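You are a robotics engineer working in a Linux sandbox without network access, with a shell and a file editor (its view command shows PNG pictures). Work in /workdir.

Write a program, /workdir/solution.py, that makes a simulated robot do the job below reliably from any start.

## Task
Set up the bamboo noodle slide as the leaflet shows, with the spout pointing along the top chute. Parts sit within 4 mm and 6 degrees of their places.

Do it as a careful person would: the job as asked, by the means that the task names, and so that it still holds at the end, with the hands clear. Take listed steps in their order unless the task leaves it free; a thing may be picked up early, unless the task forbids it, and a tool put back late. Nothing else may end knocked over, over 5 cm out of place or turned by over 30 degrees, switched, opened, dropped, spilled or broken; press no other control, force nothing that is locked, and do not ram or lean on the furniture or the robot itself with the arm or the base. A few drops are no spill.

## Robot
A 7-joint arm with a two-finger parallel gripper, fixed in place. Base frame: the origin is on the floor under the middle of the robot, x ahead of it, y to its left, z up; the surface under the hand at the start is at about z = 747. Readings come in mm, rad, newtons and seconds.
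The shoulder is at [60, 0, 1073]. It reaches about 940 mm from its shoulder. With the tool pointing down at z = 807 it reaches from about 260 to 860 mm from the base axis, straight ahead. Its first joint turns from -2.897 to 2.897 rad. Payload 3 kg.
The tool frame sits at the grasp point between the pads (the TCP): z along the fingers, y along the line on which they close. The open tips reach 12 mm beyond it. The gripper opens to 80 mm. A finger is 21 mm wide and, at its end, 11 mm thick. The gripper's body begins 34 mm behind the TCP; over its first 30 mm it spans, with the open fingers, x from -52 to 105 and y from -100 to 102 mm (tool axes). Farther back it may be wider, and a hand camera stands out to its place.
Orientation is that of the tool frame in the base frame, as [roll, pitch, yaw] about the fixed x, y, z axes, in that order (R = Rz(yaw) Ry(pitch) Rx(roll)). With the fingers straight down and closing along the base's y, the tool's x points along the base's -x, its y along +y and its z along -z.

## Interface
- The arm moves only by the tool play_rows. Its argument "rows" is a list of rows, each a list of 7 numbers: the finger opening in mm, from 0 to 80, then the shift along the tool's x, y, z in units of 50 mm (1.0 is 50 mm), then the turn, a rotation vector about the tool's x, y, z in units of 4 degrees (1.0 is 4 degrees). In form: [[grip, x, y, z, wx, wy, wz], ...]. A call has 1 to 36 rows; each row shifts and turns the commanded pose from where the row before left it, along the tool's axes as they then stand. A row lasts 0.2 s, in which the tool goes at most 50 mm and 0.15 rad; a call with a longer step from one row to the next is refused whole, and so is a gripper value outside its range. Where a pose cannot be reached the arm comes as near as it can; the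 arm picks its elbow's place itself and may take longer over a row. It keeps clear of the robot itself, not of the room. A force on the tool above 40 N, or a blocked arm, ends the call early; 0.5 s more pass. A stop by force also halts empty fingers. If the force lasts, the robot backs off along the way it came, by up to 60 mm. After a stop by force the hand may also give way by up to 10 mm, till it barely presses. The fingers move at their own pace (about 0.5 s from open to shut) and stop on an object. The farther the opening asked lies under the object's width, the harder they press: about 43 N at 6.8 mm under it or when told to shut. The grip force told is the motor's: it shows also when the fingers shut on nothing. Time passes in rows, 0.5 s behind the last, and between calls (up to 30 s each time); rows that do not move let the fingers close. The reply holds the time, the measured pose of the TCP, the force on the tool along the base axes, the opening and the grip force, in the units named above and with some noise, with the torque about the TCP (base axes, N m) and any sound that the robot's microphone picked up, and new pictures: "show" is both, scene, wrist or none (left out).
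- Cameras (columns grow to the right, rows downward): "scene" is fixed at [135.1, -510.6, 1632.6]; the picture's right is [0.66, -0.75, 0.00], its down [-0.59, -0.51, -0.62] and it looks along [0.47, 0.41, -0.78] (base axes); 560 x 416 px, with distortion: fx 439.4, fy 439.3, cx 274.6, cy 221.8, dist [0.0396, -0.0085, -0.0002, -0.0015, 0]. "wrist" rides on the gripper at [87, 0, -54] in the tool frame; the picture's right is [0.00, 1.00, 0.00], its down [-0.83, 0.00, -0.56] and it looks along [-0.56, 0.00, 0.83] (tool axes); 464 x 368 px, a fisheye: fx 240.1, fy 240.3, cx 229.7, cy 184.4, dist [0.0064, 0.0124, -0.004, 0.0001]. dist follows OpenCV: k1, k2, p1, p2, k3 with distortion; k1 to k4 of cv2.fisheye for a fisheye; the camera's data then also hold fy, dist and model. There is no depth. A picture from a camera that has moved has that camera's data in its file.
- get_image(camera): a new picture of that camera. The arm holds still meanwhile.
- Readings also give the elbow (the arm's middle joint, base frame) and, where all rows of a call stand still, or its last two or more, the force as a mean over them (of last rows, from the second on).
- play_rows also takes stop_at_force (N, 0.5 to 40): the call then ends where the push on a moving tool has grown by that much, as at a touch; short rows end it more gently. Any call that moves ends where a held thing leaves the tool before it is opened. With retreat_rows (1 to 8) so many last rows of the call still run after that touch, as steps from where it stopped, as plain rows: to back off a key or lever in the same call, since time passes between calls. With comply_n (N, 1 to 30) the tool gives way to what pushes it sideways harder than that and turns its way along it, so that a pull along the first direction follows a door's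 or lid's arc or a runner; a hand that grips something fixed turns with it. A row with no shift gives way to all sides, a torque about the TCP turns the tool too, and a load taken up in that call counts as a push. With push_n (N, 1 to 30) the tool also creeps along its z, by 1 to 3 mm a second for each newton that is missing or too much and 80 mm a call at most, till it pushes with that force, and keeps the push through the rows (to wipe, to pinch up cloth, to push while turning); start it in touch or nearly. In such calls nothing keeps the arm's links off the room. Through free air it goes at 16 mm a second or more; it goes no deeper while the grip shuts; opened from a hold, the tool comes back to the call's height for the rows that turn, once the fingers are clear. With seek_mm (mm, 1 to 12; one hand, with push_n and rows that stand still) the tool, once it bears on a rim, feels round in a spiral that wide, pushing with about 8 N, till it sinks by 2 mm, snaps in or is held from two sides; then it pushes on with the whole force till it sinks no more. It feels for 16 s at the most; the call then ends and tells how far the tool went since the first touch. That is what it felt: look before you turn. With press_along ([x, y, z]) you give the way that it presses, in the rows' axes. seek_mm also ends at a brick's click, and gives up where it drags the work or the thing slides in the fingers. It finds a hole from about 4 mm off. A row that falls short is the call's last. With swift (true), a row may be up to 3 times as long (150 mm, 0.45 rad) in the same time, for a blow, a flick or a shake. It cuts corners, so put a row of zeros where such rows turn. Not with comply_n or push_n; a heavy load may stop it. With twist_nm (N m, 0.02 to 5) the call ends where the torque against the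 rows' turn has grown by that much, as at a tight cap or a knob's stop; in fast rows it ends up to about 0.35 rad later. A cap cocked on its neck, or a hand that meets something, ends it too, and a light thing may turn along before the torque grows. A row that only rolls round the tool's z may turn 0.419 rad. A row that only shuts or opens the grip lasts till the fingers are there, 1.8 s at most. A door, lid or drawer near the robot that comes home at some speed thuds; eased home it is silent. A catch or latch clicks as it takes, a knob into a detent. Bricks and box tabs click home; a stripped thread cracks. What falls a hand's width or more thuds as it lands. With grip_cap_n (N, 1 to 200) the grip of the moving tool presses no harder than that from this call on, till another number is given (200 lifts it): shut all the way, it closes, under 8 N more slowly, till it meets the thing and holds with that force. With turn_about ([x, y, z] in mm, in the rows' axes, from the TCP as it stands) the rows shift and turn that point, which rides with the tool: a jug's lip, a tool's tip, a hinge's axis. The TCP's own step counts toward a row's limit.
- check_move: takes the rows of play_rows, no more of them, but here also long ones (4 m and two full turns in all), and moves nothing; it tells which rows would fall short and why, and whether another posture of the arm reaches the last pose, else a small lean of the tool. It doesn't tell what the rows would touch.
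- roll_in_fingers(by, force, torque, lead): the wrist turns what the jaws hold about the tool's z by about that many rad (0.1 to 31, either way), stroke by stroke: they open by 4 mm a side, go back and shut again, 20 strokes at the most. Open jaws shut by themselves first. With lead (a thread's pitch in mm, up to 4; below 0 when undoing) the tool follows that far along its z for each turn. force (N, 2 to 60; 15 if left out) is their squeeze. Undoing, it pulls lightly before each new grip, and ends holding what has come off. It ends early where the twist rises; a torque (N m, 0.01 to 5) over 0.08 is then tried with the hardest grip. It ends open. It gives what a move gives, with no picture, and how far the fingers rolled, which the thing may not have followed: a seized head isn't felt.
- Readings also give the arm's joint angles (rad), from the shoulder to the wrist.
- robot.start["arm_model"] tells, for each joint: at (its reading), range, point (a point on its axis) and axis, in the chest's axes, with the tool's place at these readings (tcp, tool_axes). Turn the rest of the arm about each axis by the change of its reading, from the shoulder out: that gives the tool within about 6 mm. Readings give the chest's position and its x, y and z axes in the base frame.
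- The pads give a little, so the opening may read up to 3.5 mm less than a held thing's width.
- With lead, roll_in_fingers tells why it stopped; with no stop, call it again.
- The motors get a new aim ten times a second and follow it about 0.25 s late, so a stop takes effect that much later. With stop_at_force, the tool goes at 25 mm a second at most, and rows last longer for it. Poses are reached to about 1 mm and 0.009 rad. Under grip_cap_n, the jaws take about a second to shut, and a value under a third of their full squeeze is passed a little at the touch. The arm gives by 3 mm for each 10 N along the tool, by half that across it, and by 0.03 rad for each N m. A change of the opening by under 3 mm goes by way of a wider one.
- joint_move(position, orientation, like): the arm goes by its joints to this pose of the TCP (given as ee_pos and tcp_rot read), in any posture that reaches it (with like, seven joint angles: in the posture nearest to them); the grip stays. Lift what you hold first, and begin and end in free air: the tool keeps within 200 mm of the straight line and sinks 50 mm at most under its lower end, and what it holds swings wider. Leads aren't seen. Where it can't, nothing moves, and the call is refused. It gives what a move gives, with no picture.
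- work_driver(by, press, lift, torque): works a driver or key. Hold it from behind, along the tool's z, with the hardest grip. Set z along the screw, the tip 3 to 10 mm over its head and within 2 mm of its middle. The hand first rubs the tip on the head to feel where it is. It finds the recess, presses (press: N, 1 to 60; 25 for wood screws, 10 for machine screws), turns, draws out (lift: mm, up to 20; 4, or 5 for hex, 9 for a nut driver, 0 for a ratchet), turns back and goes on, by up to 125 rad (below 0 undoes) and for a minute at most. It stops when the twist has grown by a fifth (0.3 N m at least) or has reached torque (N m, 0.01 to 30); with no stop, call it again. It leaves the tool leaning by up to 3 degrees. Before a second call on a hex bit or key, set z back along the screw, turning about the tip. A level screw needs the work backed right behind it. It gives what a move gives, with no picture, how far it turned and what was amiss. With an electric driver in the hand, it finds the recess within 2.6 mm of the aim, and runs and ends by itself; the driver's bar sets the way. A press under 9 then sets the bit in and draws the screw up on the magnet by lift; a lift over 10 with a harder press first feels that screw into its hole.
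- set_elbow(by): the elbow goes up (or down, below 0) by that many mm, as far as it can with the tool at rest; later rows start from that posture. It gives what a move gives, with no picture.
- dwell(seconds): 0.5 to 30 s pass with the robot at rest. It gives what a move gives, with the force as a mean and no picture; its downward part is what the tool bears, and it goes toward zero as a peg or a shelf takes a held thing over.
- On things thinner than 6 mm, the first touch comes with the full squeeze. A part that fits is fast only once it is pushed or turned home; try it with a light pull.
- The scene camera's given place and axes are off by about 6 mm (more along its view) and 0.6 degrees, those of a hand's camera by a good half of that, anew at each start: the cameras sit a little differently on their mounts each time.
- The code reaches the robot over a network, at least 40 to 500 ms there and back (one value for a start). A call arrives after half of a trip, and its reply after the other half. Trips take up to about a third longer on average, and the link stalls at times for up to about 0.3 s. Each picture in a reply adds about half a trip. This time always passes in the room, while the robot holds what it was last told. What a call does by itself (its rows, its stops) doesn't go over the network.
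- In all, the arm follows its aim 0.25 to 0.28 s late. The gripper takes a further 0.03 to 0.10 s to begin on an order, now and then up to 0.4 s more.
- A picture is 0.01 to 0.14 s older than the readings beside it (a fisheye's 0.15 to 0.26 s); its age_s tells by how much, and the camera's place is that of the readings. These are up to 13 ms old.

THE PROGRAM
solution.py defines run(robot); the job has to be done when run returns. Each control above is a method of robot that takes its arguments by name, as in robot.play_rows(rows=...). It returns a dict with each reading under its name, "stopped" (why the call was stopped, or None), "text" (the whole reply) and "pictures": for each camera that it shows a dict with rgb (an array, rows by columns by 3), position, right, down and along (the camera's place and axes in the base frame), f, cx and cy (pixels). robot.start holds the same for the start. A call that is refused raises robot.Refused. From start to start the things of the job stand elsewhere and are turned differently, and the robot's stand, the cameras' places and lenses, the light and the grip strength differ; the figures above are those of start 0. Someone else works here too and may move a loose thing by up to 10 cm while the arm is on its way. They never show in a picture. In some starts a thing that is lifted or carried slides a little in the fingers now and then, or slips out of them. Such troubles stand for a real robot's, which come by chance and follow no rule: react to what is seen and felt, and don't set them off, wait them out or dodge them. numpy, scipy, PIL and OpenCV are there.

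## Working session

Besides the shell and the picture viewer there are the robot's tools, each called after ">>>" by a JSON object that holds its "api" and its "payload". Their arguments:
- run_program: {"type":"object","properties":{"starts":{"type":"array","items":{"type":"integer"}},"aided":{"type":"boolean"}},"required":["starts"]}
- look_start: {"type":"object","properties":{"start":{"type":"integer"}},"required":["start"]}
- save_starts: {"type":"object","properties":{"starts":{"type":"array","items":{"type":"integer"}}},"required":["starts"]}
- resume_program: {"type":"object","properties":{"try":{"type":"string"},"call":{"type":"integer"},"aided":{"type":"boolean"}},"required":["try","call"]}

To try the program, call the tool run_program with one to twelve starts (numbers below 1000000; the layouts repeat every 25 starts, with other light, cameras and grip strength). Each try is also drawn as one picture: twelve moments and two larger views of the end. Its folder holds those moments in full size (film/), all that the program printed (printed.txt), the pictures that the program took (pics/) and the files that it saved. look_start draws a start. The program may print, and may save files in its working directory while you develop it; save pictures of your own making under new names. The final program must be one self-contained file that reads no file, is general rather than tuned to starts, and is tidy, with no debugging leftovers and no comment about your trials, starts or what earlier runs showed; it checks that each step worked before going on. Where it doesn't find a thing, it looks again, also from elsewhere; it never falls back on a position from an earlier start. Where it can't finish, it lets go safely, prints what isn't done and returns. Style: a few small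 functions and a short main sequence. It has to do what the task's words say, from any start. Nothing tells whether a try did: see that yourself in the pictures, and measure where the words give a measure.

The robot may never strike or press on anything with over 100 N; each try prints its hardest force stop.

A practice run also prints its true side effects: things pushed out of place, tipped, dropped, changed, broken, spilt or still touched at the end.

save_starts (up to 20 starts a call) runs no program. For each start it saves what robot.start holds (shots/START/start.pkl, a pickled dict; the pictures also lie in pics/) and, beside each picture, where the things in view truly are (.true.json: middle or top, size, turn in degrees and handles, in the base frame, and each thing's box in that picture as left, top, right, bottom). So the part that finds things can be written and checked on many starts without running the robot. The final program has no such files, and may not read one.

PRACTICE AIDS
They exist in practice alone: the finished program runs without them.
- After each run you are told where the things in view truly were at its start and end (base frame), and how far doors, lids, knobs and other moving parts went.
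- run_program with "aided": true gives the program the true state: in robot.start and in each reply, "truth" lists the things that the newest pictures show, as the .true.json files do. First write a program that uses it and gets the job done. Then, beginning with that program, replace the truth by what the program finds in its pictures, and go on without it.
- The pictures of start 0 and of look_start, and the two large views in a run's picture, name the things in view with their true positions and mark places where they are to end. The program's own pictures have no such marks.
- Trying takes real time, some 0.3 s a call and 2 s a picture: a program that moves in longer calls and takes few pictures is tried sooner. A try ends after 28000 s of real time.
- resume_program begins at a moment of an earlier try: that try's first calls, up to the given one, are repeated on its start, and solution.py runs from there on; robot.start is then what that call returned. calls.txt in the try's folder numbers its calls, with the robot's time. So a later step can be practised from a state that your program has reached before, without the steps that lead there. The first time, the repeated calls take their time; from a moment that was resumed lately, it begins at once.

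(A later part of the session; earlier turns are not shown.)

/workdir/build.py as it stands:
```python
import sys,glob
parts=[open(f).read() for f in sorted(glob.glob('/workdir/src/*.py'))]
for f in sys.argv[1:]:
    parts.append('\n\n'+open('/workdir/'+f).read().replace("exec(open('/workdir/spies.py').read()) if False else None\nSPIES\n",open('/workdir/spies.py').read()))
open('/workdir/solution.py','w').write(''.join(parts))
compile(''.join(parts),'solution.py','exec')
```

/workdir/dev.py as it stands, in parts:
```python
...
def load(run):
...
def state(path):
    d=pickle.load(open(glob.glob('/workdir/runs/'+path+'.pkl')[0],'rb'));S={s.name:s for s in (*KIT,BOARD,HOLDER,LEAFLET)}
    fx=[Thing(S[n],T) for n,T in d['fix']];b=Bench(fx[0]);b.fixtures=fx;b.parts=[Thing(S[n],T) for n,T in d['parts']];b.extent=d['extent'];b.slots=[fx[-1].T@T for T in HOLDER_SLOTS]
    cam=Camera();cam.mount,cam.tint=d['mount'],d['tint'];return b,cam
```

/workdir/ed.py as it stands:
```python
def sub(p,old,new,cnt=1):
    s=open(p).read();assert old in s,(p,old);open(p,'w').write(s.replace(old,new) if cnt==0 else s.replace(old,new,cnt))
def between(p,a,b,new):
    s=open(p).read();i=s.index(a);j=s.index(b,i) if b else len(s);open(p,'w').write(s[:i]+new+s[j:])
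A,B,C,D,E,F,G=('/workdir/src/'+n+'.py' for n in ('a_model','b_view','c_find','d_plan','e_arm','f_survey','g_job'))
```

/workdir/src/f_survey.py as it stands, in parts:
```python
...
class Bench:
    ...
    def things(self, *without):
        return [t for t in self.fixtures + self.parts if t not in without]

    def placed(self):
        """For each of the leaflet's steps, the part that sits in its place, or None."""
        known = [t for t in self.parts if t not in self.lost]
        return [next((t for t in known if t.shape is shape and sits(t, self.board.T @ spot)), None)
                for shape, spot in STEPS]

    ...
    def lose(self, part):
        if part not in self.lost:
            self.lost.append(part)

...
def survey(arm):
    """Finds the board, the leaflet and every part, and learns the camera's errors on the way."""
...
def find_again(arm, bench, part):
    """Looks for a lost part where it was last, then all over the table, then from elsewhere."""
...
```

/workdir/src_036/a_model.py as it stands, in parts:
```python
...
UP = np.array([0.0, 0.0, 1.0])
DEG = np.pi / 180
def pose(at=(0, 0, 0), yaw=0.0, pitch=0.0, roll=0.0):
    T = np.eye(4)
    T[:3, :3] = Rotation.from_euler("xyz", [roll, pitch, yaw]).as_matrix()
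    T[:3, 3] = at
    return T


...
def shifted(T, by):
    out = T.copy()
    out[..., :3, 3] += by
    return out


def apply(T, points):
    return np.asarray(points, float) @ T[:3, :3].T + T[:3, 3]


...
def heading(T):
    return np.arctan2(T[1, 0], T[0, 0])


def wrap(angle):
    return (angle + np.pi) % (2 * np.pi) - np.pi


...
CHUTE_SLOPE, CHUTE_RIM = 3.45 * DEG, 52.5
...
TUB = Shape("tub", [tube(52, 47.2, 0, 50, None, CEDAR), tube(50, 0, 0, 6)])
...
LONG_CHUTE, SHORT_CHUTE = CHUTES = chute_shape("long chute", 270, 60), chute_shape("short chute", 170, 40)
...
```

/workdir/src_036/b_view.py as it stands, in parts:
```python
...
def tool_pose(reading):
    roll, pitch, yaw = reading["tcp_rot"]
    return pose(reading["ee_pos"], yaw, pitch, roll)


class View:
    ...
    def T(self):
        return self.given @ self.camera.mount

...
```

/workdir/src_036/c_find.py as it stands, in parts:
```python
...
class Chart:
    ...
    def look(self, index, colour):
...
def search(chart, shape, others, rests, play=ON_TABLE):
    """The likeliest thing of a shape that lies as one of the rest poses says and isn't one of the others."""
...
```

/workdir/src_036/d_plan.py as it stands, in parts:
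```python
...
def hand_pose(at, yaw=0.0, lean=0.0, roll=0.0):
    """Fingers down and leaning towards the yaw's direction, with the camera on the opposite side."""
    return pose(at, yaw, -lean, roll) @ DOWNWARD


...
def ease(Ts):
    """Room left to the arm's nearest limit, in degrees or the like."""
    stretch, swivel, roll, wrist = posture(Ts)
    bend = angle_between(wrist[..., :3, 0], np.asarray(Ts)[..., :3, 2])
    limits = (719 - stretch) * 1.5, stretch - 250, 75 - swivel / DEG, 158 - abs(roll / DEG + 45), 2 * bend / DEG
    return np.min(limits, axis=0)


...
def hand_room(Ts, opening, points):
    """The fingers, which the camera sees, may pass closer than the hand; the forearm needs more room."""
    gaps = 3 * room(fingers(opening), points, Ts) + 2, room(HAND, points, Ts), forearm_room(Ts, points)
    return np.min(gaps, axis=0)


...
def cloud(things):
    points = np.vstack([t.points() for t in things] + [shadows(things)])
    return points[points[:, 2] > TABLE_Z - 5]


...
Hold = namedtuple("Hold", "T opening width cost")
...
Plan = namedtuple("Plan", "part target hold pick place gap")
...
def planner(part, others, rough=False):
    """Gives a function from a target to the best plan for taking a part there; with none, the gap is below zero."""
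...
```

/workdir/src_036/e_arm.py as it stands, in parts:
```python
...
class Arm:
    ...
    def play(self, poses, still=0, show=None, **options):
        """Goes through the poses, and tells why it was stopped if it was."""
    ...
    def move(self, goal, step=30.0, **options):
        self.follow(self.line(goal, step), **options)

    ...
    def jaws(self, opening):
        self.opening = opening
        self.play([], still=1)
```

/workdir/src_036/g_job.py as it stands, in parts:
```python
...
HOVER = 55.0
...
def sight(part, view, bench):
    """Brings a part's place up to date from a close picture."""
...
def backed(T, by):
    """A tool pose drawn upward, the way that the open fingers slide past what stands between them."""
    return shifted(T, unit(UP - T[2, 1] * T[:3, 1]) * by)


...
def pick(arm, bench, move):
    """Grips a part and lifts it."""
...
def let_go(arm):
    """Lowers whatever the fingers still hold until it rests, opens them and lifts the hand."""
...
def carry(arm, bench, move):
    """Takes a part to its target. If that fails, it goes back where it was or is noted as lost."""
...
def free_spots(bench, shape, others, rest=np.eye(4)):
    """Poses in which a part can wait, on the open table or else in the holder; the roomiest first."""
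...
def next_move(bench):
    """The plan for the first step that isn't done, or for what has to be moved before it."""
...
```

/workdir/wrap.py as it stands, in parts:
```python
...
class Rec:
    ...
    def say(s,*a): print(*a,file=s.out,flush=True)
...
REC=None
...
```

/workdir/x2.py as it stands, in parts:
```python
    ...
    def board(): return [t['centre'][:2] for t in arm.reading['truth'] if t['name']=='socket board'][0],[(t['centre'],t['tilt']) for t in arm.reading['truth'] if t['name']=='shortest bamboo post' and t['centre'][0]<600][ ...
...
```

View /workdir/runs/036_start227/film.png

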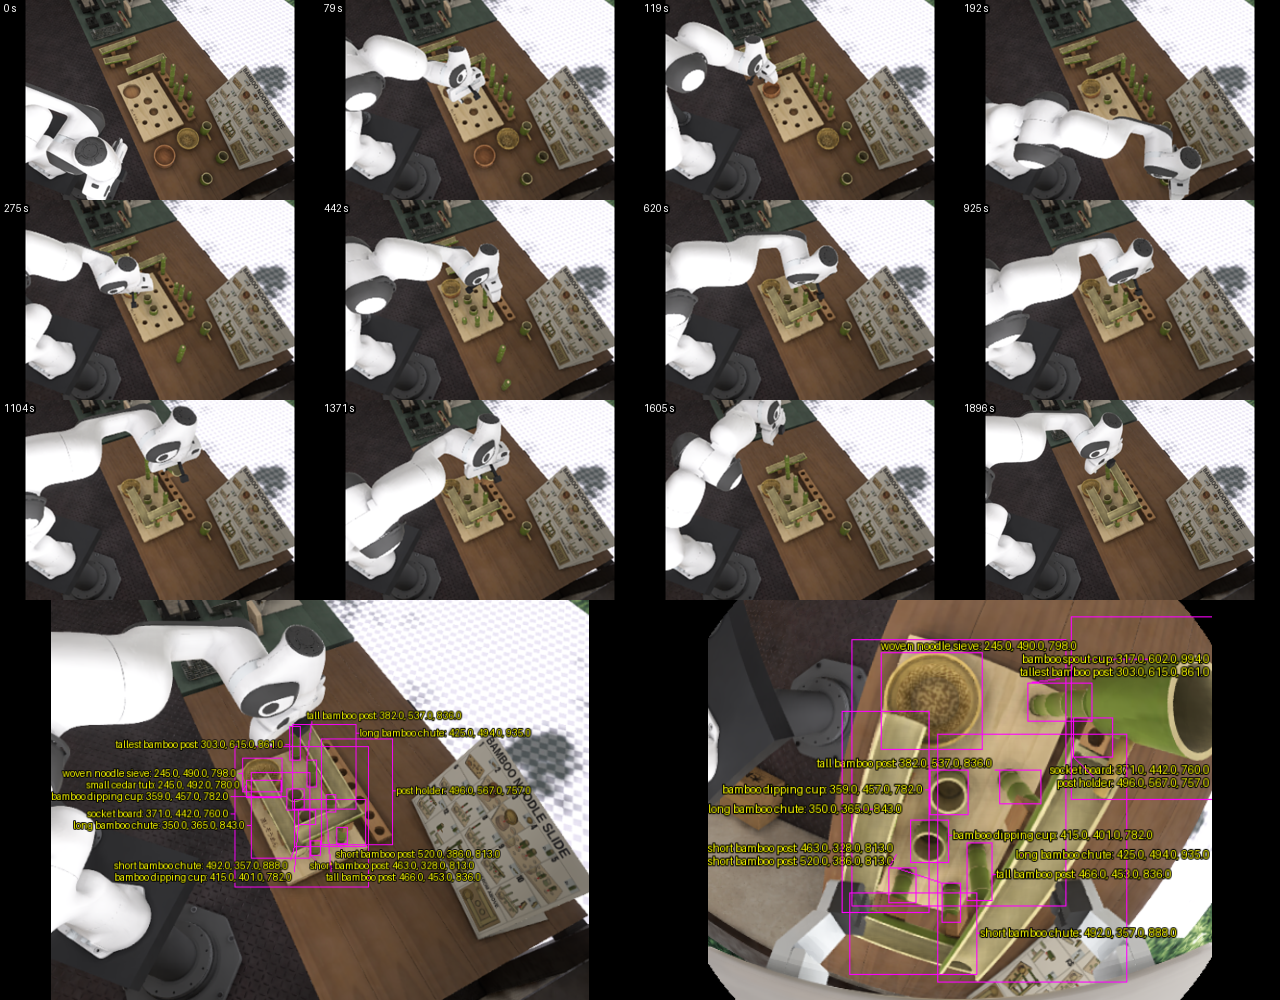

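```bash
cd /workdir && ls runs/036_start227/pics | sed -n '1,6p;528,532p'; cat runs/036_start227/pics/$(ls runs/036_start227/pics | sed -n 301p); echo; cat > t75.py <<'E'
import sys,glob,json,cv2,numpy as np
run=sys.argv[1];fs=sorted(glob.glob(f'/workdir/runs/{run}/pics/*_wrist.png'))
if len(sys.argv)==3:
    a,b=map(int,sys.argv[2].split(':'))
    for i,f in list(enumerate(fs))[a:b]:
        j=json.load(open(f[:-3]+'json'));print(i,np.round(j['position']),np.round(j['along'],2))
else:
    ims=[]
    for i in map(int,sys.argv[3:]):
        im=cv2.imread(fs[i])[::-1,::-1].copy();cv2.putText(im,str(i),(5,20),0,.7,(0,255,255),2);ims.append(im)
    nc=int(sys.argv[2])
    while len(ims)%nc: ims.append(ims[0]*0)
    cv2.imwrite('/workdir/v/a.png',np.vstack([np.hstack(ims[i:i+nc]) for i in range(0,len(ims),nc)]))
E
python t75.py 036_start227 120:175
```

```text
000_scene.json
000_scene.png
000_wrist.json
000_wrist.png
003_wrist.json
003_wrist.png
582_wrist.png
584_wrist.json
584_wrist.png
586_wrist.json
586_wrist.png
{"position": [544.6, 379.8, 1068.0], "right": [-0.707, -0.7071, -0.002], "down": [-0.49, 0.4878, 0.7225], "along": [-0.5098, 0.5118, -0.6915], "f": 240.1, "cx": 229.7, "cy": 184.4, "fy": 240.3, "dist": [0.0064, 0.0124, -0.004, 0.0001], "model": "fisheye", "age_s": 0.203}
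120 [447. 269. 973.] [-0.4   0.39 -0.83]
121 [132. 736. 903.] [-0.44 -0.35 -0.83]
122 [131. 739. 876.] [-0.44 -0.35 -0.83]
123 [132. 739. 850.] [-0.44 -0.35 -0.83]
124 [ 427.  297. 1094.] [ 0.4   0.39 -0.83]
125 [431. 299. 994.] [ 0.4   0.39 -0.83]
126 [429. 297. 986.] [ 0.4   0.4  -0.83]
127 [429. 296. 981.] [ 0.4   0.4  -0.83]
128 [428. 297. 961.] [ 0.4   0.4  -0.83]
129 [ 428.  297. 1017.] [ 0.4   0.4  -0.83]
130 [142. 584. 861.] [ 0.59  0.61 -0.53]
131 [141. 582. 832.] [ 0.6   0.61 -0.52]
132 [137. 586. 806.] [ 0.6   0.61 -0.52]
133 [ 546.  373. 1047.] [-0.6   0.61 -0.52]
134 [ 534.  386. 1050.] [-0.56  0.57 -0.6 ]
135 [ 521.  397. 1119.] [-0.46  0.48 -0.74]
136 [ 213.  585. 1041.] [ 0.19  0.53 -0.83]
137 [ 367.  634. 1040.] [-0.46  0.32 -0.83]
138 [ 126.  721. 1040.] [ 0.56 -0.05 -0.82]
139 [140. 588. 859.] [ 0.6   0.6  -0.53]
140 [138. 587. 830.] [ 0.6   0.6  -0.53]
141 [137. 588. 805.] [ 0.6   0.6  -0.53]
142 [ 546.  375. 1054.] [-0.6   0.6  -0.53]
143 [ 210.  578. 1040.] [ 0.2   0.53 -0.83]
144 [ 365.  626. 1040.] [-0.46  0.32 -0.83]
145 [ 123.  714. 1040.] [ 0.56 -0.05 -0.83]
146 [140. 592. 879.] [ 0.52  0.5  -0.69]
147 [140. 591. 853.] [ 0.52  0.5  -0.69]
148 [142. 590. 828.] [ 0.52  0.5  -0.69]
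149 [ 545.  380. 1068.] [-0.51  0.51 -0.69]
150 [ 535.  391. 1033.] [-0.52  0.5  -0.69]
151 [ 531.  397. 1070.] [-0.45  0.44 -0.77]
152 [ 204.  579. 1041.] [ 0.19  0.53 -0.83]
153 [ 357.  629. 1041.] [-0.46  0.32 -0.83]
154 [ 116.  713. 1041.] [ 0.56 -0.04 -0.83]
155 [134. 590. 859.] [ 0.61  0.59 -0.53]
156 [136. 586. 834.] [ 0.61  0.59 -0.53]
157 [138. 588. 804.] [ 0.61  0.6  -0.52]
158 [ 547.  375. 1044.] [-0.6   0.6  -0.52]
159 [ 535.  384. 1050.] [-0.56  0.57 -0.6 ]
160 [ 532.  386. 1042.] [-0.57  0.56 -0.61]
161 [ 535.  385. 1042.] [-0.57  0.56 -0.6 ]
162 [ 524.  398. 1079.] [-0.47  0.48 -0.74]
163 [ 525.  397. 1080.] [-0.46  0.45 -0.76]
164 [ 533.  390. 1111.] [-0.45  0.46 -0.77]
165 [ 533.  390. 1103.] [-0.45  0.46 -0.77]
166 [ 538.  385. 1135.] [-0.44  0.46 -0.77]
167 [ 543.  383. 1139.] [-0.43  0.47 -0.77]
168 [ 532.  391. 1170.] [-0.36  0.41 -0.83]
169 [ 534.  388. 1162.] [-0.48  0.53 -0.7 ]
170 [ 540.  379. 1163.] [-0.48  0.54 -0.69]
171 [ 541.  379. 1142.] [-0.48  0.54 -0.69]
172 [ 549.  371. 1175.] [-0.49  0.55 -0.68]
173 [ 549.  370. 1171.] [-0.48  0.56 -0.68]
174 [ 550.  369. 1167.] [-0.47  0.57 -0.67]
```

```bash
cd /workdir && python t75.py 036_start227 3 130 132 133 134 135 142 149 150 151
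```

```text
(no output)
```

View /workdir/v/a.png

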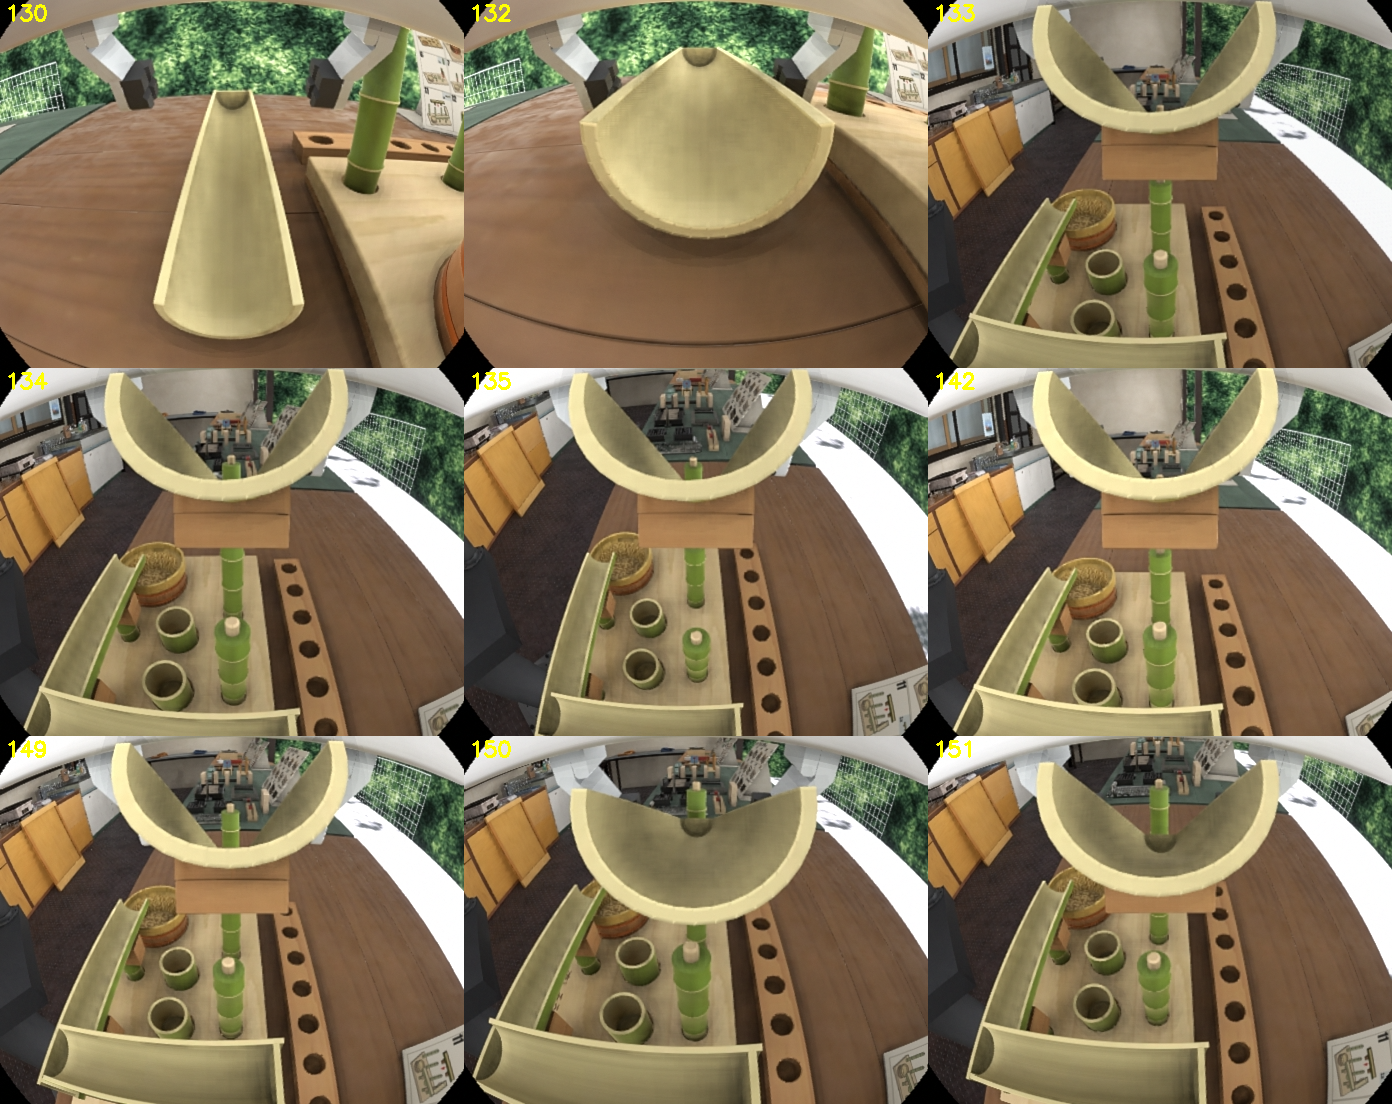

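```bash
cd /workdir && cat > t76.py <<'E'
from dev import *
import re
rows=[]
for d in sorted(glob.glob('/workdir/runs/0[23]*')):
    if not os.path.exists(d+'/log.pkl') or not os.path.exists(d+'/trace.txt'): continue
    try: L=pickle.load(open(d+'/log.pkl','rb'))
    except Exception: continue
    lines=open(d+'/trace.txt').read().split('\n')
    for i,l in enumerate(lines):
        m=re.match(r'CARRY #(\d+) (long chute|short chute) \[(.*?)\] to \[(.*?)\].*pick \[(.*?)\].*cost ([\d.]+)',l)
        if not m: continue
        k=int(m[1]);blk=[]
        for x in lines[i+1:]:
            if x.startswith('CARRY') or x.startswith('FIND'): break
            blk.append(x)
        ms=[np.array(re.search(r'd \[(.*?)\]',x)[1].split(),float) for x in blk if x.startswith('    measure')]
        shut=[j for j in range(k+1,min(k+10,len(L))) if L[j][0]=='play_rows' and L[j][1]['rows'][0][0]==0]
        if not ms or not shut or not os.path.exists(d+f'/state{k}.pkl'): continue
        b,_=state(os.path.basename(d)+f'/state{k}');at=np.array(m[3].split(),float)
        part=min(b.parts,key=lambda t:norm(apply(inv(b.board.T),t.T[:3,3])-at))
        r=L[shut[0]][2];h=inv(part.T)@tool_pose(r)
        rows.append((m[2],round(h[0,3]),round(h[2,3]),round(L[shut[0]+1][2]['finger_force']),r['gripper_width'],[x[4] for x in ms][:5],os.path.basename(d),k,m[5].split()[1],round(L[shut[0]+1][2]['wrist_force'][2],1)))
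for r in sorted(rows,key=lambda r:(r[0],abs(r[1]))):
    if abs(r[1])>35 or abs(np.array(r[5])).max()>2: print(r[0],'x',r[1],'z',r[2],'F',r[3],'w',r[4],'lean',r[8],'swing',np.array(r[5]),r[6],r[7])
print(len(rows),np.percentile([r[3] for r in rows],[0,10,50,90,100]))
E
python t76.py
```

```text
long chute x 47 z 45 F 22 w 46.3 lean -0. swing [ 0.1  0.1 -0.   0. ] 022_start48 222
long chute x 47 z 45 F 33 w 46.3 lean -0. swing [ 0.1  0.   0.  -0.1] 034_start105 381
long chute x 48 z 46 F 40 w 46.1 lean -0. swing [ 0.6  0.1 -0.  -0. ] 028_start148 226
long chute x 48 z 45 F 22 w 49.1 lean -12. swing [1.9 0.3 0.1 0.3] 034_start101 279
long chute x -48 z 53 F 42 w 46.2 lean 0. swing [ 0.3 -0.1  0.1 -0.1  0.1] 035_start115 390
long chute x -49 z 52 F 34 w 46.5 lean 0. swing [0.1 0.  0.  0. ] 022_start45 254
long chute x 49 z 45 F 35 w 46.5 lean -0. swing [ 0.5 -0.1  0.   0.1] 022_start45 295
long chute x -49 z 52 F 26 w 49.1 lean -12. swing [-0.1 -0.   0.   0.   0.1] 023_start30 217
long chute x -49 z 52 F 31 w 48.8 lean 12. swing [-0.1 -0.   0.1  0. ] 028_start114 206
long chute x -49 z 52 F 41 w 46.1 lean -0. swing [-0.   0.  -0.   0.1] 028_start148 182
long chute x -49 z 53 F 25 w 46.3 lean 0. swing [ 0.  0.  0.  0. -0.] 029_start116 381
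long chute x -49 z 50 F 38 w 49.2 lean 0. swing [ 0.2  0.1 -0.  -0. ] 030_start202 203
long chute x -49 z 50 F 22 w 49.1 lean -0. swing [ 0.3 -0.2  0.1 -0.1] 030_start209 266
long chute x -49 z 52 F 37 w 46.3 lean -0. swing [ 0.1 -0.1  0.   0.   0. ] 033_start221 231
long chute x -49 z 50 F 40 w 48.7 lean 0. swing [ 3.7 -0.  -0.  -0.1] 034_start109 262
long chute x -49 z 51 F 37 w 49.3 lean 0. swing [ 0.2  0.   0.  -0. ] 035_start118 215
long chute x -50 z 53 F 34 w 46.4 lean 0. swing [-0.1 -0.   0.   0. ] 021_start18 194
long chute x -50 z 52 F 34 w 49.1 lean -24. swing [ 0.   0.1 -0.   0.3] 022_start32 220
long chute x -50 z 52 F 40 w 46.0 lean 0. swing [-0.4  0.  -0.   0. ] 022_start34 221
long chute x -50 z 52 F 22 w 48.0 lean 0. swing [-0.2  0.  -0.  -0.1] 022_start48 181
long chute x -50 z 51 F 34 w 49.2 lean 0. swing [ 0.   0.  -0.1  0.   0.1] 023_start26 219
long chute x -50 z 52 F 30 w 46.5 lean 0. swing [ 0.3 -0.   0.   0. ] 023_start27 202
long chute x 50 z 47 F 26 w 46.5 lean -0. swing [ 0.1 -0.   0.   0.  -0. ] 023_start30 262
long chute x -50 z 51 F 22 w 49.1 lean -12. swing [ 0.4  0.1 -0.   0.   0.3] 023_start38 201
long chute x -50 z 53 F 31 w 49.2 lean 12. swing [-0.2  0.   0.  -0.1] 023_start39 222
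long chute x -50 z 52 F 34 w 49.1 lean 0. swing [ 0.1 -0.   0.  -0.  -0. ] 023_start47 226
long chute x -50 z 52 F 35 w 46.2 lean 0. swing [-0.  0. -0.  0.  0.] 028_start122 248
long chute x -50 z 52 F 26 w 46.4 lean -0. swing [-0.1  0.1 -0.1  0.   0. ] 029_start100 486
long chute x -50 z 52 F 36 w 46.4 lean 0. swing [-0.3 -0.1  0.1  0. ] 029_start102 283
long chute x -50 z 52 F 25 w 46.7 lean -0. swing [-0.  -0.   0.   0.1] 030_start201 195
long chute x -50 z 51 F 42 w 49.1 lean 0. swing [ 2.7 -0.   0.   0.1] 030_start206 189
long chute x -50 z 52 F 38 w 46.3 lean 0. swing [ 0.2  0.1 -0.1 -0.  -0. ] 033_start221 261
long chute x -50 z 52 F 21 w 49.4 lean -0. swing [-0.  -0.1  0.   0. ] 034_start101 353
long chute x -50 z 51 F 30 w 49.2 lean -24. swing [ 0.4 -0.   0.1  0. ] 034_start107 320
long chute x -50 z 52 F 27 w 46.5 lean 0. swing [-0.6  0.1  0.   0.  -0. ] 035_start110 233
long chute x -50 z 51 F 25 w 49.5 lean -0. swing [-0.  -0.1 -0.   0. ] 035_start116 505
long chute x -50 z 50 F 41 w 49.1 lean -0. swing [ 0. -0.  0. -0.] 035_start119 241
long chute x 51 z 46 F 39 w 46.5 lean -0. swing [-0.1 -0.   0.   0. ] 022_start34 263
long chute x -51 z 50 F 30 w 49.2 lean 0. swing [-0.1  0.   0.  -0. ] 022_start49 199
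long chute x -51 z 52 F 39 w 48.8 lean -12. swing [ 0.   0.1  0.  -0.2] 023_start29 186
long chute x -51 z 52 F 38 w 46.4 lean -0. swing [ 0.4  0.   0.1 -0.1  0. ] 023_start35 204
long chute x -51 z 50 F 21 w 49.5 lean 0. swing [-0.2  0.   0.  -0.1] 023_start46 233
long chute x -51 z 52 F 34 w 46.4 lean 0. swing [ 0.  -0.1  0.1 -0.1] 023_start47 198
long chute x -51 z 52 F 22 w 46.7 lean 0. swing [-0.1 -0.  -0.  -0.1] 028_start101 196
long chute x -51 z 51 F 33 w 49.3 lean -12. swing [ 3.3  0.1 -0.   0. ] 028_start105 194
long chute x -51 z 51 F 33 w 49.2 lean 0. swing [-0.1 -0.1  0.   0.2] 028_start105 236
long chute x -51 z 52 F 26 w 46.4 lean 0. swing [-0.3  0.1  0.  -0. ] 029_start100 456
long chute x 51 z 45 F 42 w 48.8 lean 12. swing [ 0.3  0.  -0.   0.1] 029_start115 353
long chute x -51 z 53 F 25 w 46.6 lean -0. swing [-0.   0.1 -0.  -0.1  0.1] 029_start116 352
long chute x 51 z 47 F 36 w 48.9 lean -24. swing [-1.1 -0.1 -0.  -0.1 -0.1] 030_start208 184
long chute x -51 z 55 F 22 w 49.2 lean 12. swing [ 0.1 -0.1  0.1 -0.2] 030_start209 225
long chute x -51 z 50 F 26 w 49.2 lean 0. swing [-0.1 -0.  -0.   0. ] 034_start100 243
long chute x -51 z 53 F 26 w 46.6 lean -0. swing [ 0.1  0.  -0.1 -0.2] 034_start100 349
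long chute x -51 z 50 F 34 w 49.4 lean -12. swing [-0.1 -0.1  0.   0. ] 034_start104 298
long chute x -51 z 53 F 29 w 49.1 lean -7. swing [3.6 0.1 0.  0.3] 034_start108 209
long chute x -51 z 52 F 31 w 49.1 lean 12. swing [ 0.3  0.1 -0.  -0. ] 035_start114 267
long chute x -51 z 53 F 25 w 46.4 lean 0. swing [0.1 2.9 0.  0. ] 035_start116 535
long chute x -52 z 52 F 43 w 49.0 lean 12. swing [ 0.2  0.1  0.  -0. ] 022_start44 228
long chute x -52 z 50 F 21 w 49.2 lean 0. swing [-0.   0.1 -0.  -0.1] 023_start46 205
long chute x -52 z 52 F 35 w 46.2 lean -0. swing [ 0.  -0.  -0.   0.1  0. ] 028_start122 204
long chute x -52 z 51 F 30 w 49.4 lean -24. swing [-0.1  0.1 -0.   0.2] 029_start112 281
long chute x -52 z 52 F 41 w 48.9 lean -12. swing [ 0.1  0.1 -0.1  0.3] 030_start204 188
long chute x -52 z 51 F 30 w 49.4 lean -12. swing [ 0.  0.  0. -0.  0.] 035_start112 310
long chute x -52 z 53 F 41 w 48.9 lean 12. swing [-0.2  0.1  0.   0.1] 035_start119 213
long chute x -53 z 51 F 27 w 49.3 lean -24. swing [ 0.  -0.   0.  -0.2] 035_start110 340
long chute x -71 z 52 F 34 w 49.1 lean -12. swing [ 0.2 -0.   0.1  0. ] 023_start26 272
long chute x -71 z 52 F 38 w 48.9 lean -12. swing [0.3 0.  0.  0.  0. ] 023_start35 270
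long chute x -71 z 52 F 43 w 48.9 lean 24. swing [ 0.4 -0.3  0.1 -0.6] 033_start217 215
long chute x -71 z 53 F 22 w 49.3 lean -12. swing [ 7.5 -0.2  0.   0.1] 034_start101 321
long chute x -71 z 54 F 40 w 46.2 lean -0. swing [-0.   0.1 -0.1  0.1 -0. ] 034_start109 317
long chute x -71 z 53 F 33 w 46.1 lean 24. swing [ 0.4 -0.3 -0.1  0.1] 035_start117 198
long chute x -72 z 55 F 26 w 46.6 lean 24. swing [-2.9  0.9  0.2 -0.6] 022_start42 239
long chute x -72 z 54 F 43 w 46.2 lean -0. swing [-0.1  0.  -0.   0.1] 022_start44 270
long chute x -72 z 52 F 30 w 46.1 lean 0. swing [-0.  -0.   0.  -0.1] 022_start49 243
long chute x 72 z 46 F 30 w 48.9 lean 24. swing [0.3 0.1 0.  0.1 0. ] 023_start27 233
long chute x -72 z 52 F 21 w 49.5 lean -12. swing [ 3.4  0.2 -0.1  0.1] 023_start38 231
long chute x -72 z 52 F 27 w 49.4 lean -12. swing [-0.2  0.1 -0.   0.   0.1] 028_start111 218
long chute x 72 z 45 F 36 w 49.3 lean 24. swing [ 0.1  0.3  0.  -0.1] 029_start102 331
long chute x -72 z 53 F 42 w 46.3 lean -0. swing [-0.3 -0.   0.1 -0. ] 029_start115 325
long chute x -72 z 54 F 25 w 46.6 lean -12. swing [-0.  0.  0.  0.] 030_start201 236
long chute x 72 z 44 F 38 w 49.1 lean 24. swing [ 0.4 -0.  -0.1  0.   0.1] 030_start202 231
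long chute x -72 z 54 F 33 w 46.3 lean -0. swing [0.  3.6 0.  0. ] 034_start105 353
long chute x -72 z 53 F 27 w 49.3 lean -12. swing [ 0.4 -0.1  0.1  0.1] 035_start110 391
long chute x -72 z 53 F 37 w 46.3 lean -0. swing [-0.   0.   0.   0.1] 035_start118 243
long chute x 73 z 44 F 26 w 49.1 lean 0. swing [0.1 0.  0.  0. ] 020_start15 271
long chute x -73 z 52 F 26 w 49.0 lean -12. swing [ 1.9  0.1  0.1 -0. ] 022_start42 267
long chute x -73 z 54 F 22 w 46.4 lean -12. swing [ 0.2 -0.   0.1 -0.   0. ] 028_start101 250
long chute x -73 z 54 F 43 w 46.2 lean -12. swing [ 0.  -0.   0.1 -0.1] 028_start161 240
long chute x 73 z 44 F 30 w 49.2 lean -12. swing [ 3.9  0.1  0.1 -0.4] 035_start112 282
long chute x 73 z 44 F 42 w 49.0 lean 0. swing [ 0.   0.   0.1 -0.1  0.1] 035_start115 302
long chute x -74 z 52 F 34 w 46.5 lean 0. swing [-0.3  0.  -0.   0. ] 021_start18 222
long chute x -74 z 53 F 42 w 48.8 lean -12. swing [ 0.1  0.   0.1 -0.1] 033_start217 243
long chute x -91 z 51 F 38 w 46.9 lean -0. swing [ 1.9  0.1 -0. ] 022_start34 235
long chute x 92 z 43 F 36 w 47.3 lean -23. swing [ 0.5 -0.1  0. ] 022_start45 282
long chute x 92 z 41 F 22 w 47.3 lean -23. swing [-1.3 -0.2 -0.1  0.1] 034_start101 265
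short chute x -50 z 51 F 22 w 46.4 lean -0. swing [-0.2  0.   0. ] 030_start209 239
short chute x 51 z 45 F 29 w 49.0 lean -12. swing [-0.2 -0.1  0. ] 034_start108 350
short chute x -52 z 51 F 40 w 48.8 lean 12. swing [ 0.1 -0.1 -0. ] 034_start109 276
short chute x -64 z 60 F 26 w 46.9 lean 9. swing [-0.3 -0.1 -0. ] 034_start100 320
short chute x -66 z 49 F 32 w 45.7 lean -11. swing [-0.4  0.1  0.1] 028_start153 208
short chute x -71 z 50 F 34 w 45.9 lean -22. swing [-0.8  0.3  0.2] 023_start26 242
short chute x -73 z 50 F 43 w 46.1 lean -11. swing [0.  0.2 0.  0. ] 030_start203 200
short chute x 74 z 44 F 30 w 46.3 lean -0. swing [-0.3  0.1 -0.1 -0.   0.1] 022_start49 213
190 [21.  22.  32.5 42.  43. ]
```

```bash
cd /workdir && cat > x6.py <<'E'
# dev: which off-centre holds let a long chute swing?
def _exp(robot):
    arm=Arm(robot);bench=survey(arm)
    part=max((t for t in bench.parts if t.shape is LONG_CHUTE),key=lambda t:planner(t,bench.things(t))(t.T).gap)
    others=bench.things(part);to=planner(part,others)
    def tilt():
        c=[t for t in arm.reading['truth'] if t['name']=='long bamboo chute'];return min(c,key=lambda t:norm(arm.T[:3,3]-t['centre']))['tilt']
    tub=[t for t in bench.parts if t.shape is TUB][0];carry(arm,bench,next_move(bench));carry(arm,bench,next_move(bench))
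    others=bench.things(part);to=planner(part,others)
    carry(arm,bench,next(m for m in (to(s) for s in free_spots(bench,part.shape,others) if abs(wrap(heading(s)-np.arctan2(s[1,3],s[0,3])))%np.pi<0.1) if m.gap>15))
    for x,lean,dz in [(72,-24,0),(72,0,0),(72,24,0),(72,-12,0),(72,12,0),(-72,-24,0),(-72,24,0),(-72,0,0),(90,0,0),(-90,0,0),(90,-24,0),(50,-24,0),(50,24,0),(72,-24,2),(72,-24,4),(72,-24,-2),(72,-24,-4),(72,0,3),(72,0,-4)]:
        try:
            T=pose((x,0,CHUTE_RIM-3-x*CHUTE_SLOPE+dz),0 if abs(wrap(heading(part.T)-np.arctan2(part.T[1,3],part.T[0,3])))<1.5 else np.pi)@hand_pose((0,0,0),0,lean*DEG)
            hold=Hold(T,70,48,0);m=Plan(part,part.T,hold,part.T@T,part.T@T,30);REC.say('   ease',ease(m.pick),hand_room([m.pick],70,cloud(others)))
            if hand_room([m.pick],70,cloud(others))[0]<1: continue
            pick(arm,bench,m);F,w=arm.reading['finger_force'],arm.width;arm.look();a=tilt();low=shifted(arm.aim,-UP*30);top=shifted(arm.aim,UP*70)
            arm.move(top,35);arm.move(top@pose((0,0,0)),35);arm.move(shifted(top,[0,60,0]),35);arm.look(top,35);b=tilt()
            REC.say('EXP',x,'lean',lean,'(toward +x)' if T[0,2]>0 else '(toward -x)',dz,'F',F,'w',w,'tilt low',a,'high',b,'moment',arm.reading['moment'])
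            arm.move(low,8);arm.load=None;arm.jaws(70);sight(part,arm.look(backed(arm.T,HOVER),12),bench)
        except Mishap as e:
            let_go(arm);bench.lose(part);find_again(arm,bench,part)
_run=_exp
E
python build.py wrap.py x6.py
```

```text
(no output)
```

>>> {"api": "run_program", "payload": {"starts": [227,101], "aided": true}}

```text
start 227: the program ran to its end; ended at 646 s after 334 calls; force stops 0; side effects: none; picture: runs/037_start227/film.png
truly, at the start (base frame, mm): socket board middle [371.0, 442.0, 760.0], turned -45.0 degrees; shortest bamboo post middle [581.0, 569.0, 782.0], turned 149.0 degrees; shortest bamboo post middle [526.0, 687.0, 782.0], turned -28.0 degrees; short bamboo post middle [496.0, 567.0, 809.0], turned -45.0 degrees; short bamboo post middle [615.0, 448.0, 809.0], turned -45.0 degrees; tall bamboo post middle [378.0, 686.0, 832.0], turned -45.0 degrees; tall bamboo post middle [536.0, 527.0, 832.0], turned -45.0 degrees; tallest bamboo post middle [457.0, 607.0, 857.0], turned -45.0 degrees; long bamboo chute middle [261.0, 706.0, 777.0], turned -134.0 degrees; short bamboo chute middle [66.0, 682.0, 776.0], turned 39.0 degrees; long bamboo chute middle [28.0, 799.0, 777.0], turned 51.0 degrees; bamboo dipping cup middle [823.0, 265.0, 774.0], turned 2.0 degrees; bamboo dipping cup middle [769.0, 138.0, 774.0], turned -169.0 degrees; bamboo spout cup middle [726.0, 372.0, 786.0], turned -49.0 degrees; small cedar tub middle [552.0, 178.0, 772.0], turned 159.0 degrees; woven noodle sieve middle [638.0, 304.0, 768.0], turned -35.0 degrees
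truly, at the end (base frame, mm): socket board middle [371.0, 442.0, 760.0], turned -45.0 degrees; shortest bamboo post middle [581.0, 569.0, 782.0], turned 149.0 degrees; shortest bamboo post middle [526.0, 687.0, 782.0], turned -28.0 degrees; short bamboo post middle [496.0, 567.0, 809.0], turned -45.0 degrees; short bamboo post middle [615.0, 448.0, 809.0], turned -45.0 degrees; tall bamboo post middle [378.0, 686.0, 832.0], turned -45.0 degrees; tall bamboo post middle [536.0, 527.0, 832.0], turned -45.0 degrees; tallest bamboo post middle [457.0, 607.0, 857.0], turned -45.0 degrees; long bamboo chute middle [591.0, 221.0, 777.0], turned -164.0 degrees; short bamboo chute middle [66.0, 682.0, 776.0], turned 39.0 degrees; long bamboo chute middle [28.0, 799.0, 777.0], turned 51.0 degrees; bamboo dipping cup middle [823.0, 265.0, 774.0], turned 2.0 degrees; bamboo dipping cup middle [769.0, 138.0, 774.0], turned -169.0 degrees; bamboo spout cup middle [726.0, 372.0, 786.0], turned -49.0 degrees; small cedar tub middle [244.0, 492.0, 780.0], turned -149.0 degrees; woven noodle sieve middle [244.0, 491.0, 798.0], turned 7.0 degrees
cpu 50

start 101: the program ran to its end; ended at 128 s after 38 calls; force stops 0; side effects: none; picture: runs/037_start101/film.png
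truly, at the start (base frame, mm): socket board middle [384.0, 407.0, 760.0], turned -47.0 degrees; shortest bamboo post middle [547.0, 712.0, 782.0], turned 79.0 degrees; shortest bamboo post middle [536.0, 616.0, 782.0], turned -128.0 degrees; short bamboo post middle [516.0, 535.0, 809.0], turned -42.0 degrees; short bamboo post middle [640.0, 421.0, 809.0], turned -42.0 degrees; tall bamboo post middle [392.0, 648.0, 832.0], turned -42.0 degrees; tall bamboo post middle [557.0, 497.0, 832.0], turned -42.0 degrees; tallest bamboo post middle [475.0, 572.0, 857.0], turned -42.0 degrees; long bamboo chute middle [239.0, 623.0, 777.0], turned 43.0 degrees; short bamboo chute middle [182.0, 668.0, 776.0], turned -136.0 degrees; long bamboo chute middle [143.0, 734.0, 777.0], turned 43.0 degrees; bamboo dipping cup middle [629.0, 16.0, 774.0], turned -43.0 degrees; bamboo dipping cup middle [823.0, 149.0, 774.0], turned 23.0 degrees; bamboo spout cup middle [716.0, 64.0, 786.0], turned -12.0 degrees; small cedar tub middle [593.0, 199.0, 772.0], turned -40.0 degrees; woven noodle sieve middle [710.0, 297.0, 768.0], turned -117.0 degrees
truly, at the end (base frame, mm): socket board middle [384.0, 407.0, 760.0], turned -47.0 degrees; shortest bamboo post middle [547.0, 712.0, 782.0], turned 79.0 degrees; shortest bamboo post middle [536.0, 616.0, 782.0], turned -128.0 degrees; short bamboo post middle [516.0, 535.0, 809.0], turned -42.0 degrees; short bamboo post middle [640.0, 421.0, 809.0], turned -42.0 degrees; tall bamboo post middle [392.0, 648.0, 832.0], turned -42.0 degrees; tall bamboo post middle [557.0, 497.0, 832.0], turned -42.0 degrees; tallest bamboo post middle [475.0, 572.0, 857.0], turned -42.0 degrees; long bamboo chute middle [239.0, 623.0, 777.0],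 turned 43.0 degrees; short bamboo chute middle [182.0, 668.0, 776.0], turned -136.0 degrees; long bamboo chute middle [143.0, 734.0, 777.0], turned 43.0 degrees; bamboo dipping cup middle [629.0, 16.0, 774.0], turned -43.0 degrees; bamboo dipping cup middle [823.0, 149.0, 774.0], turned 23.0 degrees; bamboo spout cup middle [716.0, 64.0, 786.0], turned -12.0 degrees; woven noodle sieve middle [636.0, 283.0, 768.0], turned -118.0 degrees; leaflet middle [869.0, 469.0, 880.0], turned -33.0 degrees
<run_path>.Mishap: the sieve isn't where it was
cpu 42
```

```bash
cd /workdir && python build.py; grep -h "EXP\|MISHAP\|Error" runs/037*/trace.txt
```

```text
MISHAP the sieve isn't where it was (last fit 0.15/287)
EXP 72 lean -24 (toward +x) 0 F 25.4 w 49.2 tilt low 10 high 10 moment [-0.02, 0.11, -0.03]
EXP 72 lean 0 (toward -x) 0 F 24.6 w 46.6 tilt low 1 high 1 moment [-0.03, 0.05, 0.03]
EXP 72 lean 24 (toward -x) 0 F 24.8 w 48.8 tilt low 11 high 22 moment [-0.06, 0.06, 0.01]
EXP 72 lean -12 (toward +x) 0 F 25.1 w 49.3 tilt low 10 high 10 moment [-0.04, 0.04, -0.01]
EXP 72 lean 12 (toward -x) 0 F 25.1 w 49.2 tilt low 12 high 29 moment [0.02, 0.06, 0.0]
EXP -72 lean -24 (toward +x) 0 F 25.0 w 46.6 tilt low 0 high 0 moment [0.01, -0.08, -0.02]
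EXP -72 lean 24 (toward -x) 0 F 25.1 w 49.4 tilt low 4 high 4 moment [0.0, -0.09, 0.0]
EXP -72 lean 0 (toward -x) 0 F 24.9 w 46.2 tilt low 0 high 0 moment [0.0, -0.07, 0.01]
EXP 90 lean 0 (toward -x) 0 F 24.7 w 46.6 tilt low 0 high 0 moment [-0.03, 0.05, 0.01]
EXP -90 lean 0 (toward -x) 0 F 25.2 w 46.6 tilt low 0 high 0 moment [0.0, -0.06, 0.01]
EXP 90 lean -24 (toward +x) 0 F 24.7 w 46.7 tilt low 0 high 0 moment [-0.07, 0.08, 0.01]
EXP 50 lean -24 (toward +x) 0 F 24.6 w 49.2 tilt low 0 high 0 moment [-0.01, 0.06, -0.01]
EXP 50 lean 24 (toward -x) 0 F 25.0 w 49.0 tilt low 0 high 0 moment [0.02, 0.01, 0.06]
EXP 72 lean -24 (toward +x) 2 F 25.0 w 49.0 tilt low 13 high 17 moment [-0.02, 0.07, 0.03]
EXP 72 lean -24 (toward +x) 4 F 24.9 w 46.8 tilt low 0 high 0 moment [0.01, 0.06, -0.01]
EXP 72 lean -24 (toward +x) -2 F 24.4 w 49.4 tilt low 12 high 31 moment [-0.01, 0.05, -0.02]
EXP 72 lean -24 (toward +x) -4 F 25.0 w 49.2 tilt low 0 high 0 moment [-0.02, 0.06, -0.01]
EXP 72 lean 0 (toward -x) 3 F 25.0 w 46.2 tilt low 0 high 0 moment [-0.05, 0.05, 0.0]
EXP 72 lean 0 (toward -x) -4 F 24.9 w 49.3 tilt low 0 high 0 moment [-0.03, 0.06, 0.01]
```

```bash
cd /workdir && python - <<'E'
from ed import *
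P='/workdir/x6.py'
between(P,"    tub=[t","    for x,lean,dz in",'''    def safely(f):
        for _ in range(4):
            try: return f()
            except Mishap:
                while bench.lost: find_again(arm,bench,bench.lost[0])
    while bench.placed()[1] is None: safely(lambda:carry(arm,bench,next_move(bench)))
    others=bench.things(part)
    safely(lambda:carry(arm,bench,next(m for m in (planner(part,others)(s) for s in free_spots(bench,part.shape,others) if abs(np.sin(heading(s)-np.arctan2(s[1,3],s[0,3])))<0.1) if m.gap>15)))
    arm.play([],still=1,grip_cap_n=17)
''')
between(P,"    for x,lean,dz in","        try:\n            T=pose",'''    todo=[(x,l,dz) for x,dz in ((66,-5),(-66,-5),(54,-5),(50,0)) for l in (0,12,-12,24,-24)]+[(66,-33,-5),(66,33,-5),(90,0,0),(90,-24,0),(-90,12,0),(66,24,-3),(66,-24,-3),(66,0,-3),(66,24,-7),(66,-24,-7)]
    for x,lean,dz in todo:
''')
sub(P,"hold=Hold(T,70,48,0)","hold=Hold(T,70,49,0)")
E
python build.py wrap.py x6.py
```

```text
(no output)
```

>>> {"api": "run_program", "payload": {"starts": [227,101], "aided": true}}

```text
start 227: the program ran to its end; ended at 733 s after 378 calls; force stops 0; side effects: none; picture: runs/038_start227/film.png
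truly, at the start (base frame, mm): socket board middle [371.0, 442.0, 760.0], turned -45.0 degrees; shortest bamboo post middle [581.0, 569.0, 782.0], turned 149.0 degrees; shortest bamboo post middle [526.0, 687.0, 782.0], turned -28.0 degrees; short bamboo post middle [496.0, 567.0, 809.0], turned -45.0 degrees; short bamboo post middle [615.0, 448.0, 809.0], turned -45.0 degrees; tall bamboo post middle [378.0, 686.0, 832.0], turned -45.0 degrees; tall bamboo post middle [536.0, 527.0, 832.0], turned -45.0 degrees; tallest bamboo post middle [457.0, 607.0, 857.0], turned -45.0 degrees; long bamboo chute middle [261.0, 706.0, 777.0], turned -134.0 degrees; short bamboo chute middle [66.0, 682.0, 776.0], turned 39.0 degrees; long bamboo chute middle [28.0, 799.0, 777.0], turned 51.0 degrees; bamboo dipping cup middle [823.0, 265.0, 774.0], turned 2.0 degrees; bamboo dipping cup middle [769.0, 138.0, 774.0], turned -169.0 degrees; bamboo spout cup middle [726.0, 372.0, 786.0], turned -49.0 degrees; small cedar tub middle [552.0, 178.0, 772.0], turned 159.0 degrees; woven noodle sieve middle [638.0, 304.0, 768.0], turned -35.0 degrees
truly, at the end (base frame, mm): socket board middle [371.0, 442.0, 760.0], turned -45.0 degrees; shortest bamboo post middle [581.0, 569.0, 782.0], turned 149.0 degrees; shortest bamboo post middle [526.0, 687.0, 782.0], turned -28.0 degrees; short bamboo post middle [496.0, 567.0, 809.0], turned -45.0 degrees; short bamboo post middle [615.0, 448.0, 809.0], turned -45.0 degrees; tall bamboo post middle [378.0, 686.0, 832.0], turned -45.0 degrees; tall bamboo post middle [536.0, 527.0, 832.0], turned -45.0 degrees; tallest bamboo post middle [457.0, 607.0, 857.0], turned -45.0 degrees; long bamboo chute middle [564.0, 193.0, 777.0], turned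 -168.0 degrees; short bamboo chute middle [66.0, 682.0, 776.0], turned 39.0 degrees; long bamboo chute middle [28.0, 799.0, 777.0], turned 51.0 degrees; bamboo dipping cup middle [823.0, 265.0, 774.0], turned 2.0 degrees; bamboo dipping cup middle [769.0, 138.0, 774.0], turned -169.0 degrees; bamboo spout cup middle [726.0, 372.0, 786.0], turned -49.0 degrees; small cedar tub middle [245.0, 491.0, 780.0], turned -150.0 degrees; woven noodle sieve middle [245.0, 490.0, 798.0], turned 5.0 degrees
ValueError: not enough values to unpack (expected 5, got 0)
cpu 65

start 101: the program ran to its end; ended at 890 s after 455 calls; force stops 1, the hardest at 40 N; side effects: none; picture: runs/038_start101/film.png
truly, at the start (base frame, mm): socket board middle [384.0, 407.0, 760.0], turned -47.0 degrees; shortest bamboo post middle [547.0, 712.0, 782.0], turned 79.0 degrees; shortest bamboo post middle [536.0, 616.0, 782.0], turned -128.0 degrees; short bamboo post middle [516.0, 535.0, 809.0], turned -42.0 degrees; short bamboo post middle [640.0, 421.0, 809.0], turned -42.0 degrees; tall bamboo post middle [392.0, 648.0, 832.0], turned -42.0 degrees; tall bamboo post middle [557.0, 497.0, 832.0], turned -42.0 degrees; tallest bamboo post middle [475.0, 572.0, 857.0], turned -42.0 degrees; long bamboo chute middle [239.0, 623.0, 777.0], turned 43.0 degrees; short bamboo chute middle [182.0, 668.0, 776.0], turned -136.0 degrees; long bamboo chute middle [143.0, 734.0, 777.0], turned 43.0 degrees; bamboo dipping cup middle [629.0, 16.0, 774.0], turned -43.0 degrees; bamboo dipping cup middle [823.0, 149.0, 774.0], turned 23.0 degrees; bamboo spout cup middle [716.0, 64.0, 786.0], turned -12.0 degrees; small cedar tub middle [593.0, 199.0, 772.0], turned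 -40.0 degrees; woven noodle sieve middle [710.0, 297.0, 768.0], turned -117.0 degrees
truly, at the end (base frame, mm): socket board middle [384.0, 407.0, 760.0], turned -47.0 degrees; shortest bamboo post middle [547.0, 712.0, 782.0], turned 79.0 degrees; shortest bamboo post middle [536.0, 616.0, 782.0], turned -128.0 degrees; short bamboo post middle [516.0, 535.0, 809.0], turned -42.0 degrees; short bamboo post middle [640.0, 421.0, 809.0], turned -42.0 degrees; tall bamboo post middle [392.0, 648.0, 832.0], turned -42.0 degrees; tall bamboo post middle [557.0, 497.0, 832.0], turned -42.0 degrees; tallest bamboo post middle [475.0, 572.0, 857.0], turned -42.0 degrees; long bamboo chute middle [239.0, 623.0, 777.0], turned 43.0 degrees; short bamboo chute middle [183.0, 668.0, 776.0], turned -136.0 degrees; long bamboo chute middle [622.0, 155.0, 777.0], turned -162.0 degrees; bamboo dipping cup middle [629.0, 16.0, 774.0], turned -43.0 degrees; bamboo dipping cup middle [823.0, 149.0, 774.0], turned 23.0 degrees; bamboo spout cup middle [716.0, 64.0, 786.0], turned -12.0 degrees; post holder middle [516.0, 535.0, 757.0], turned -42.0 degrees; leaflet middle [869.0, 469.0, 880.0], turned -33.0 degrees
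cpu 74
```

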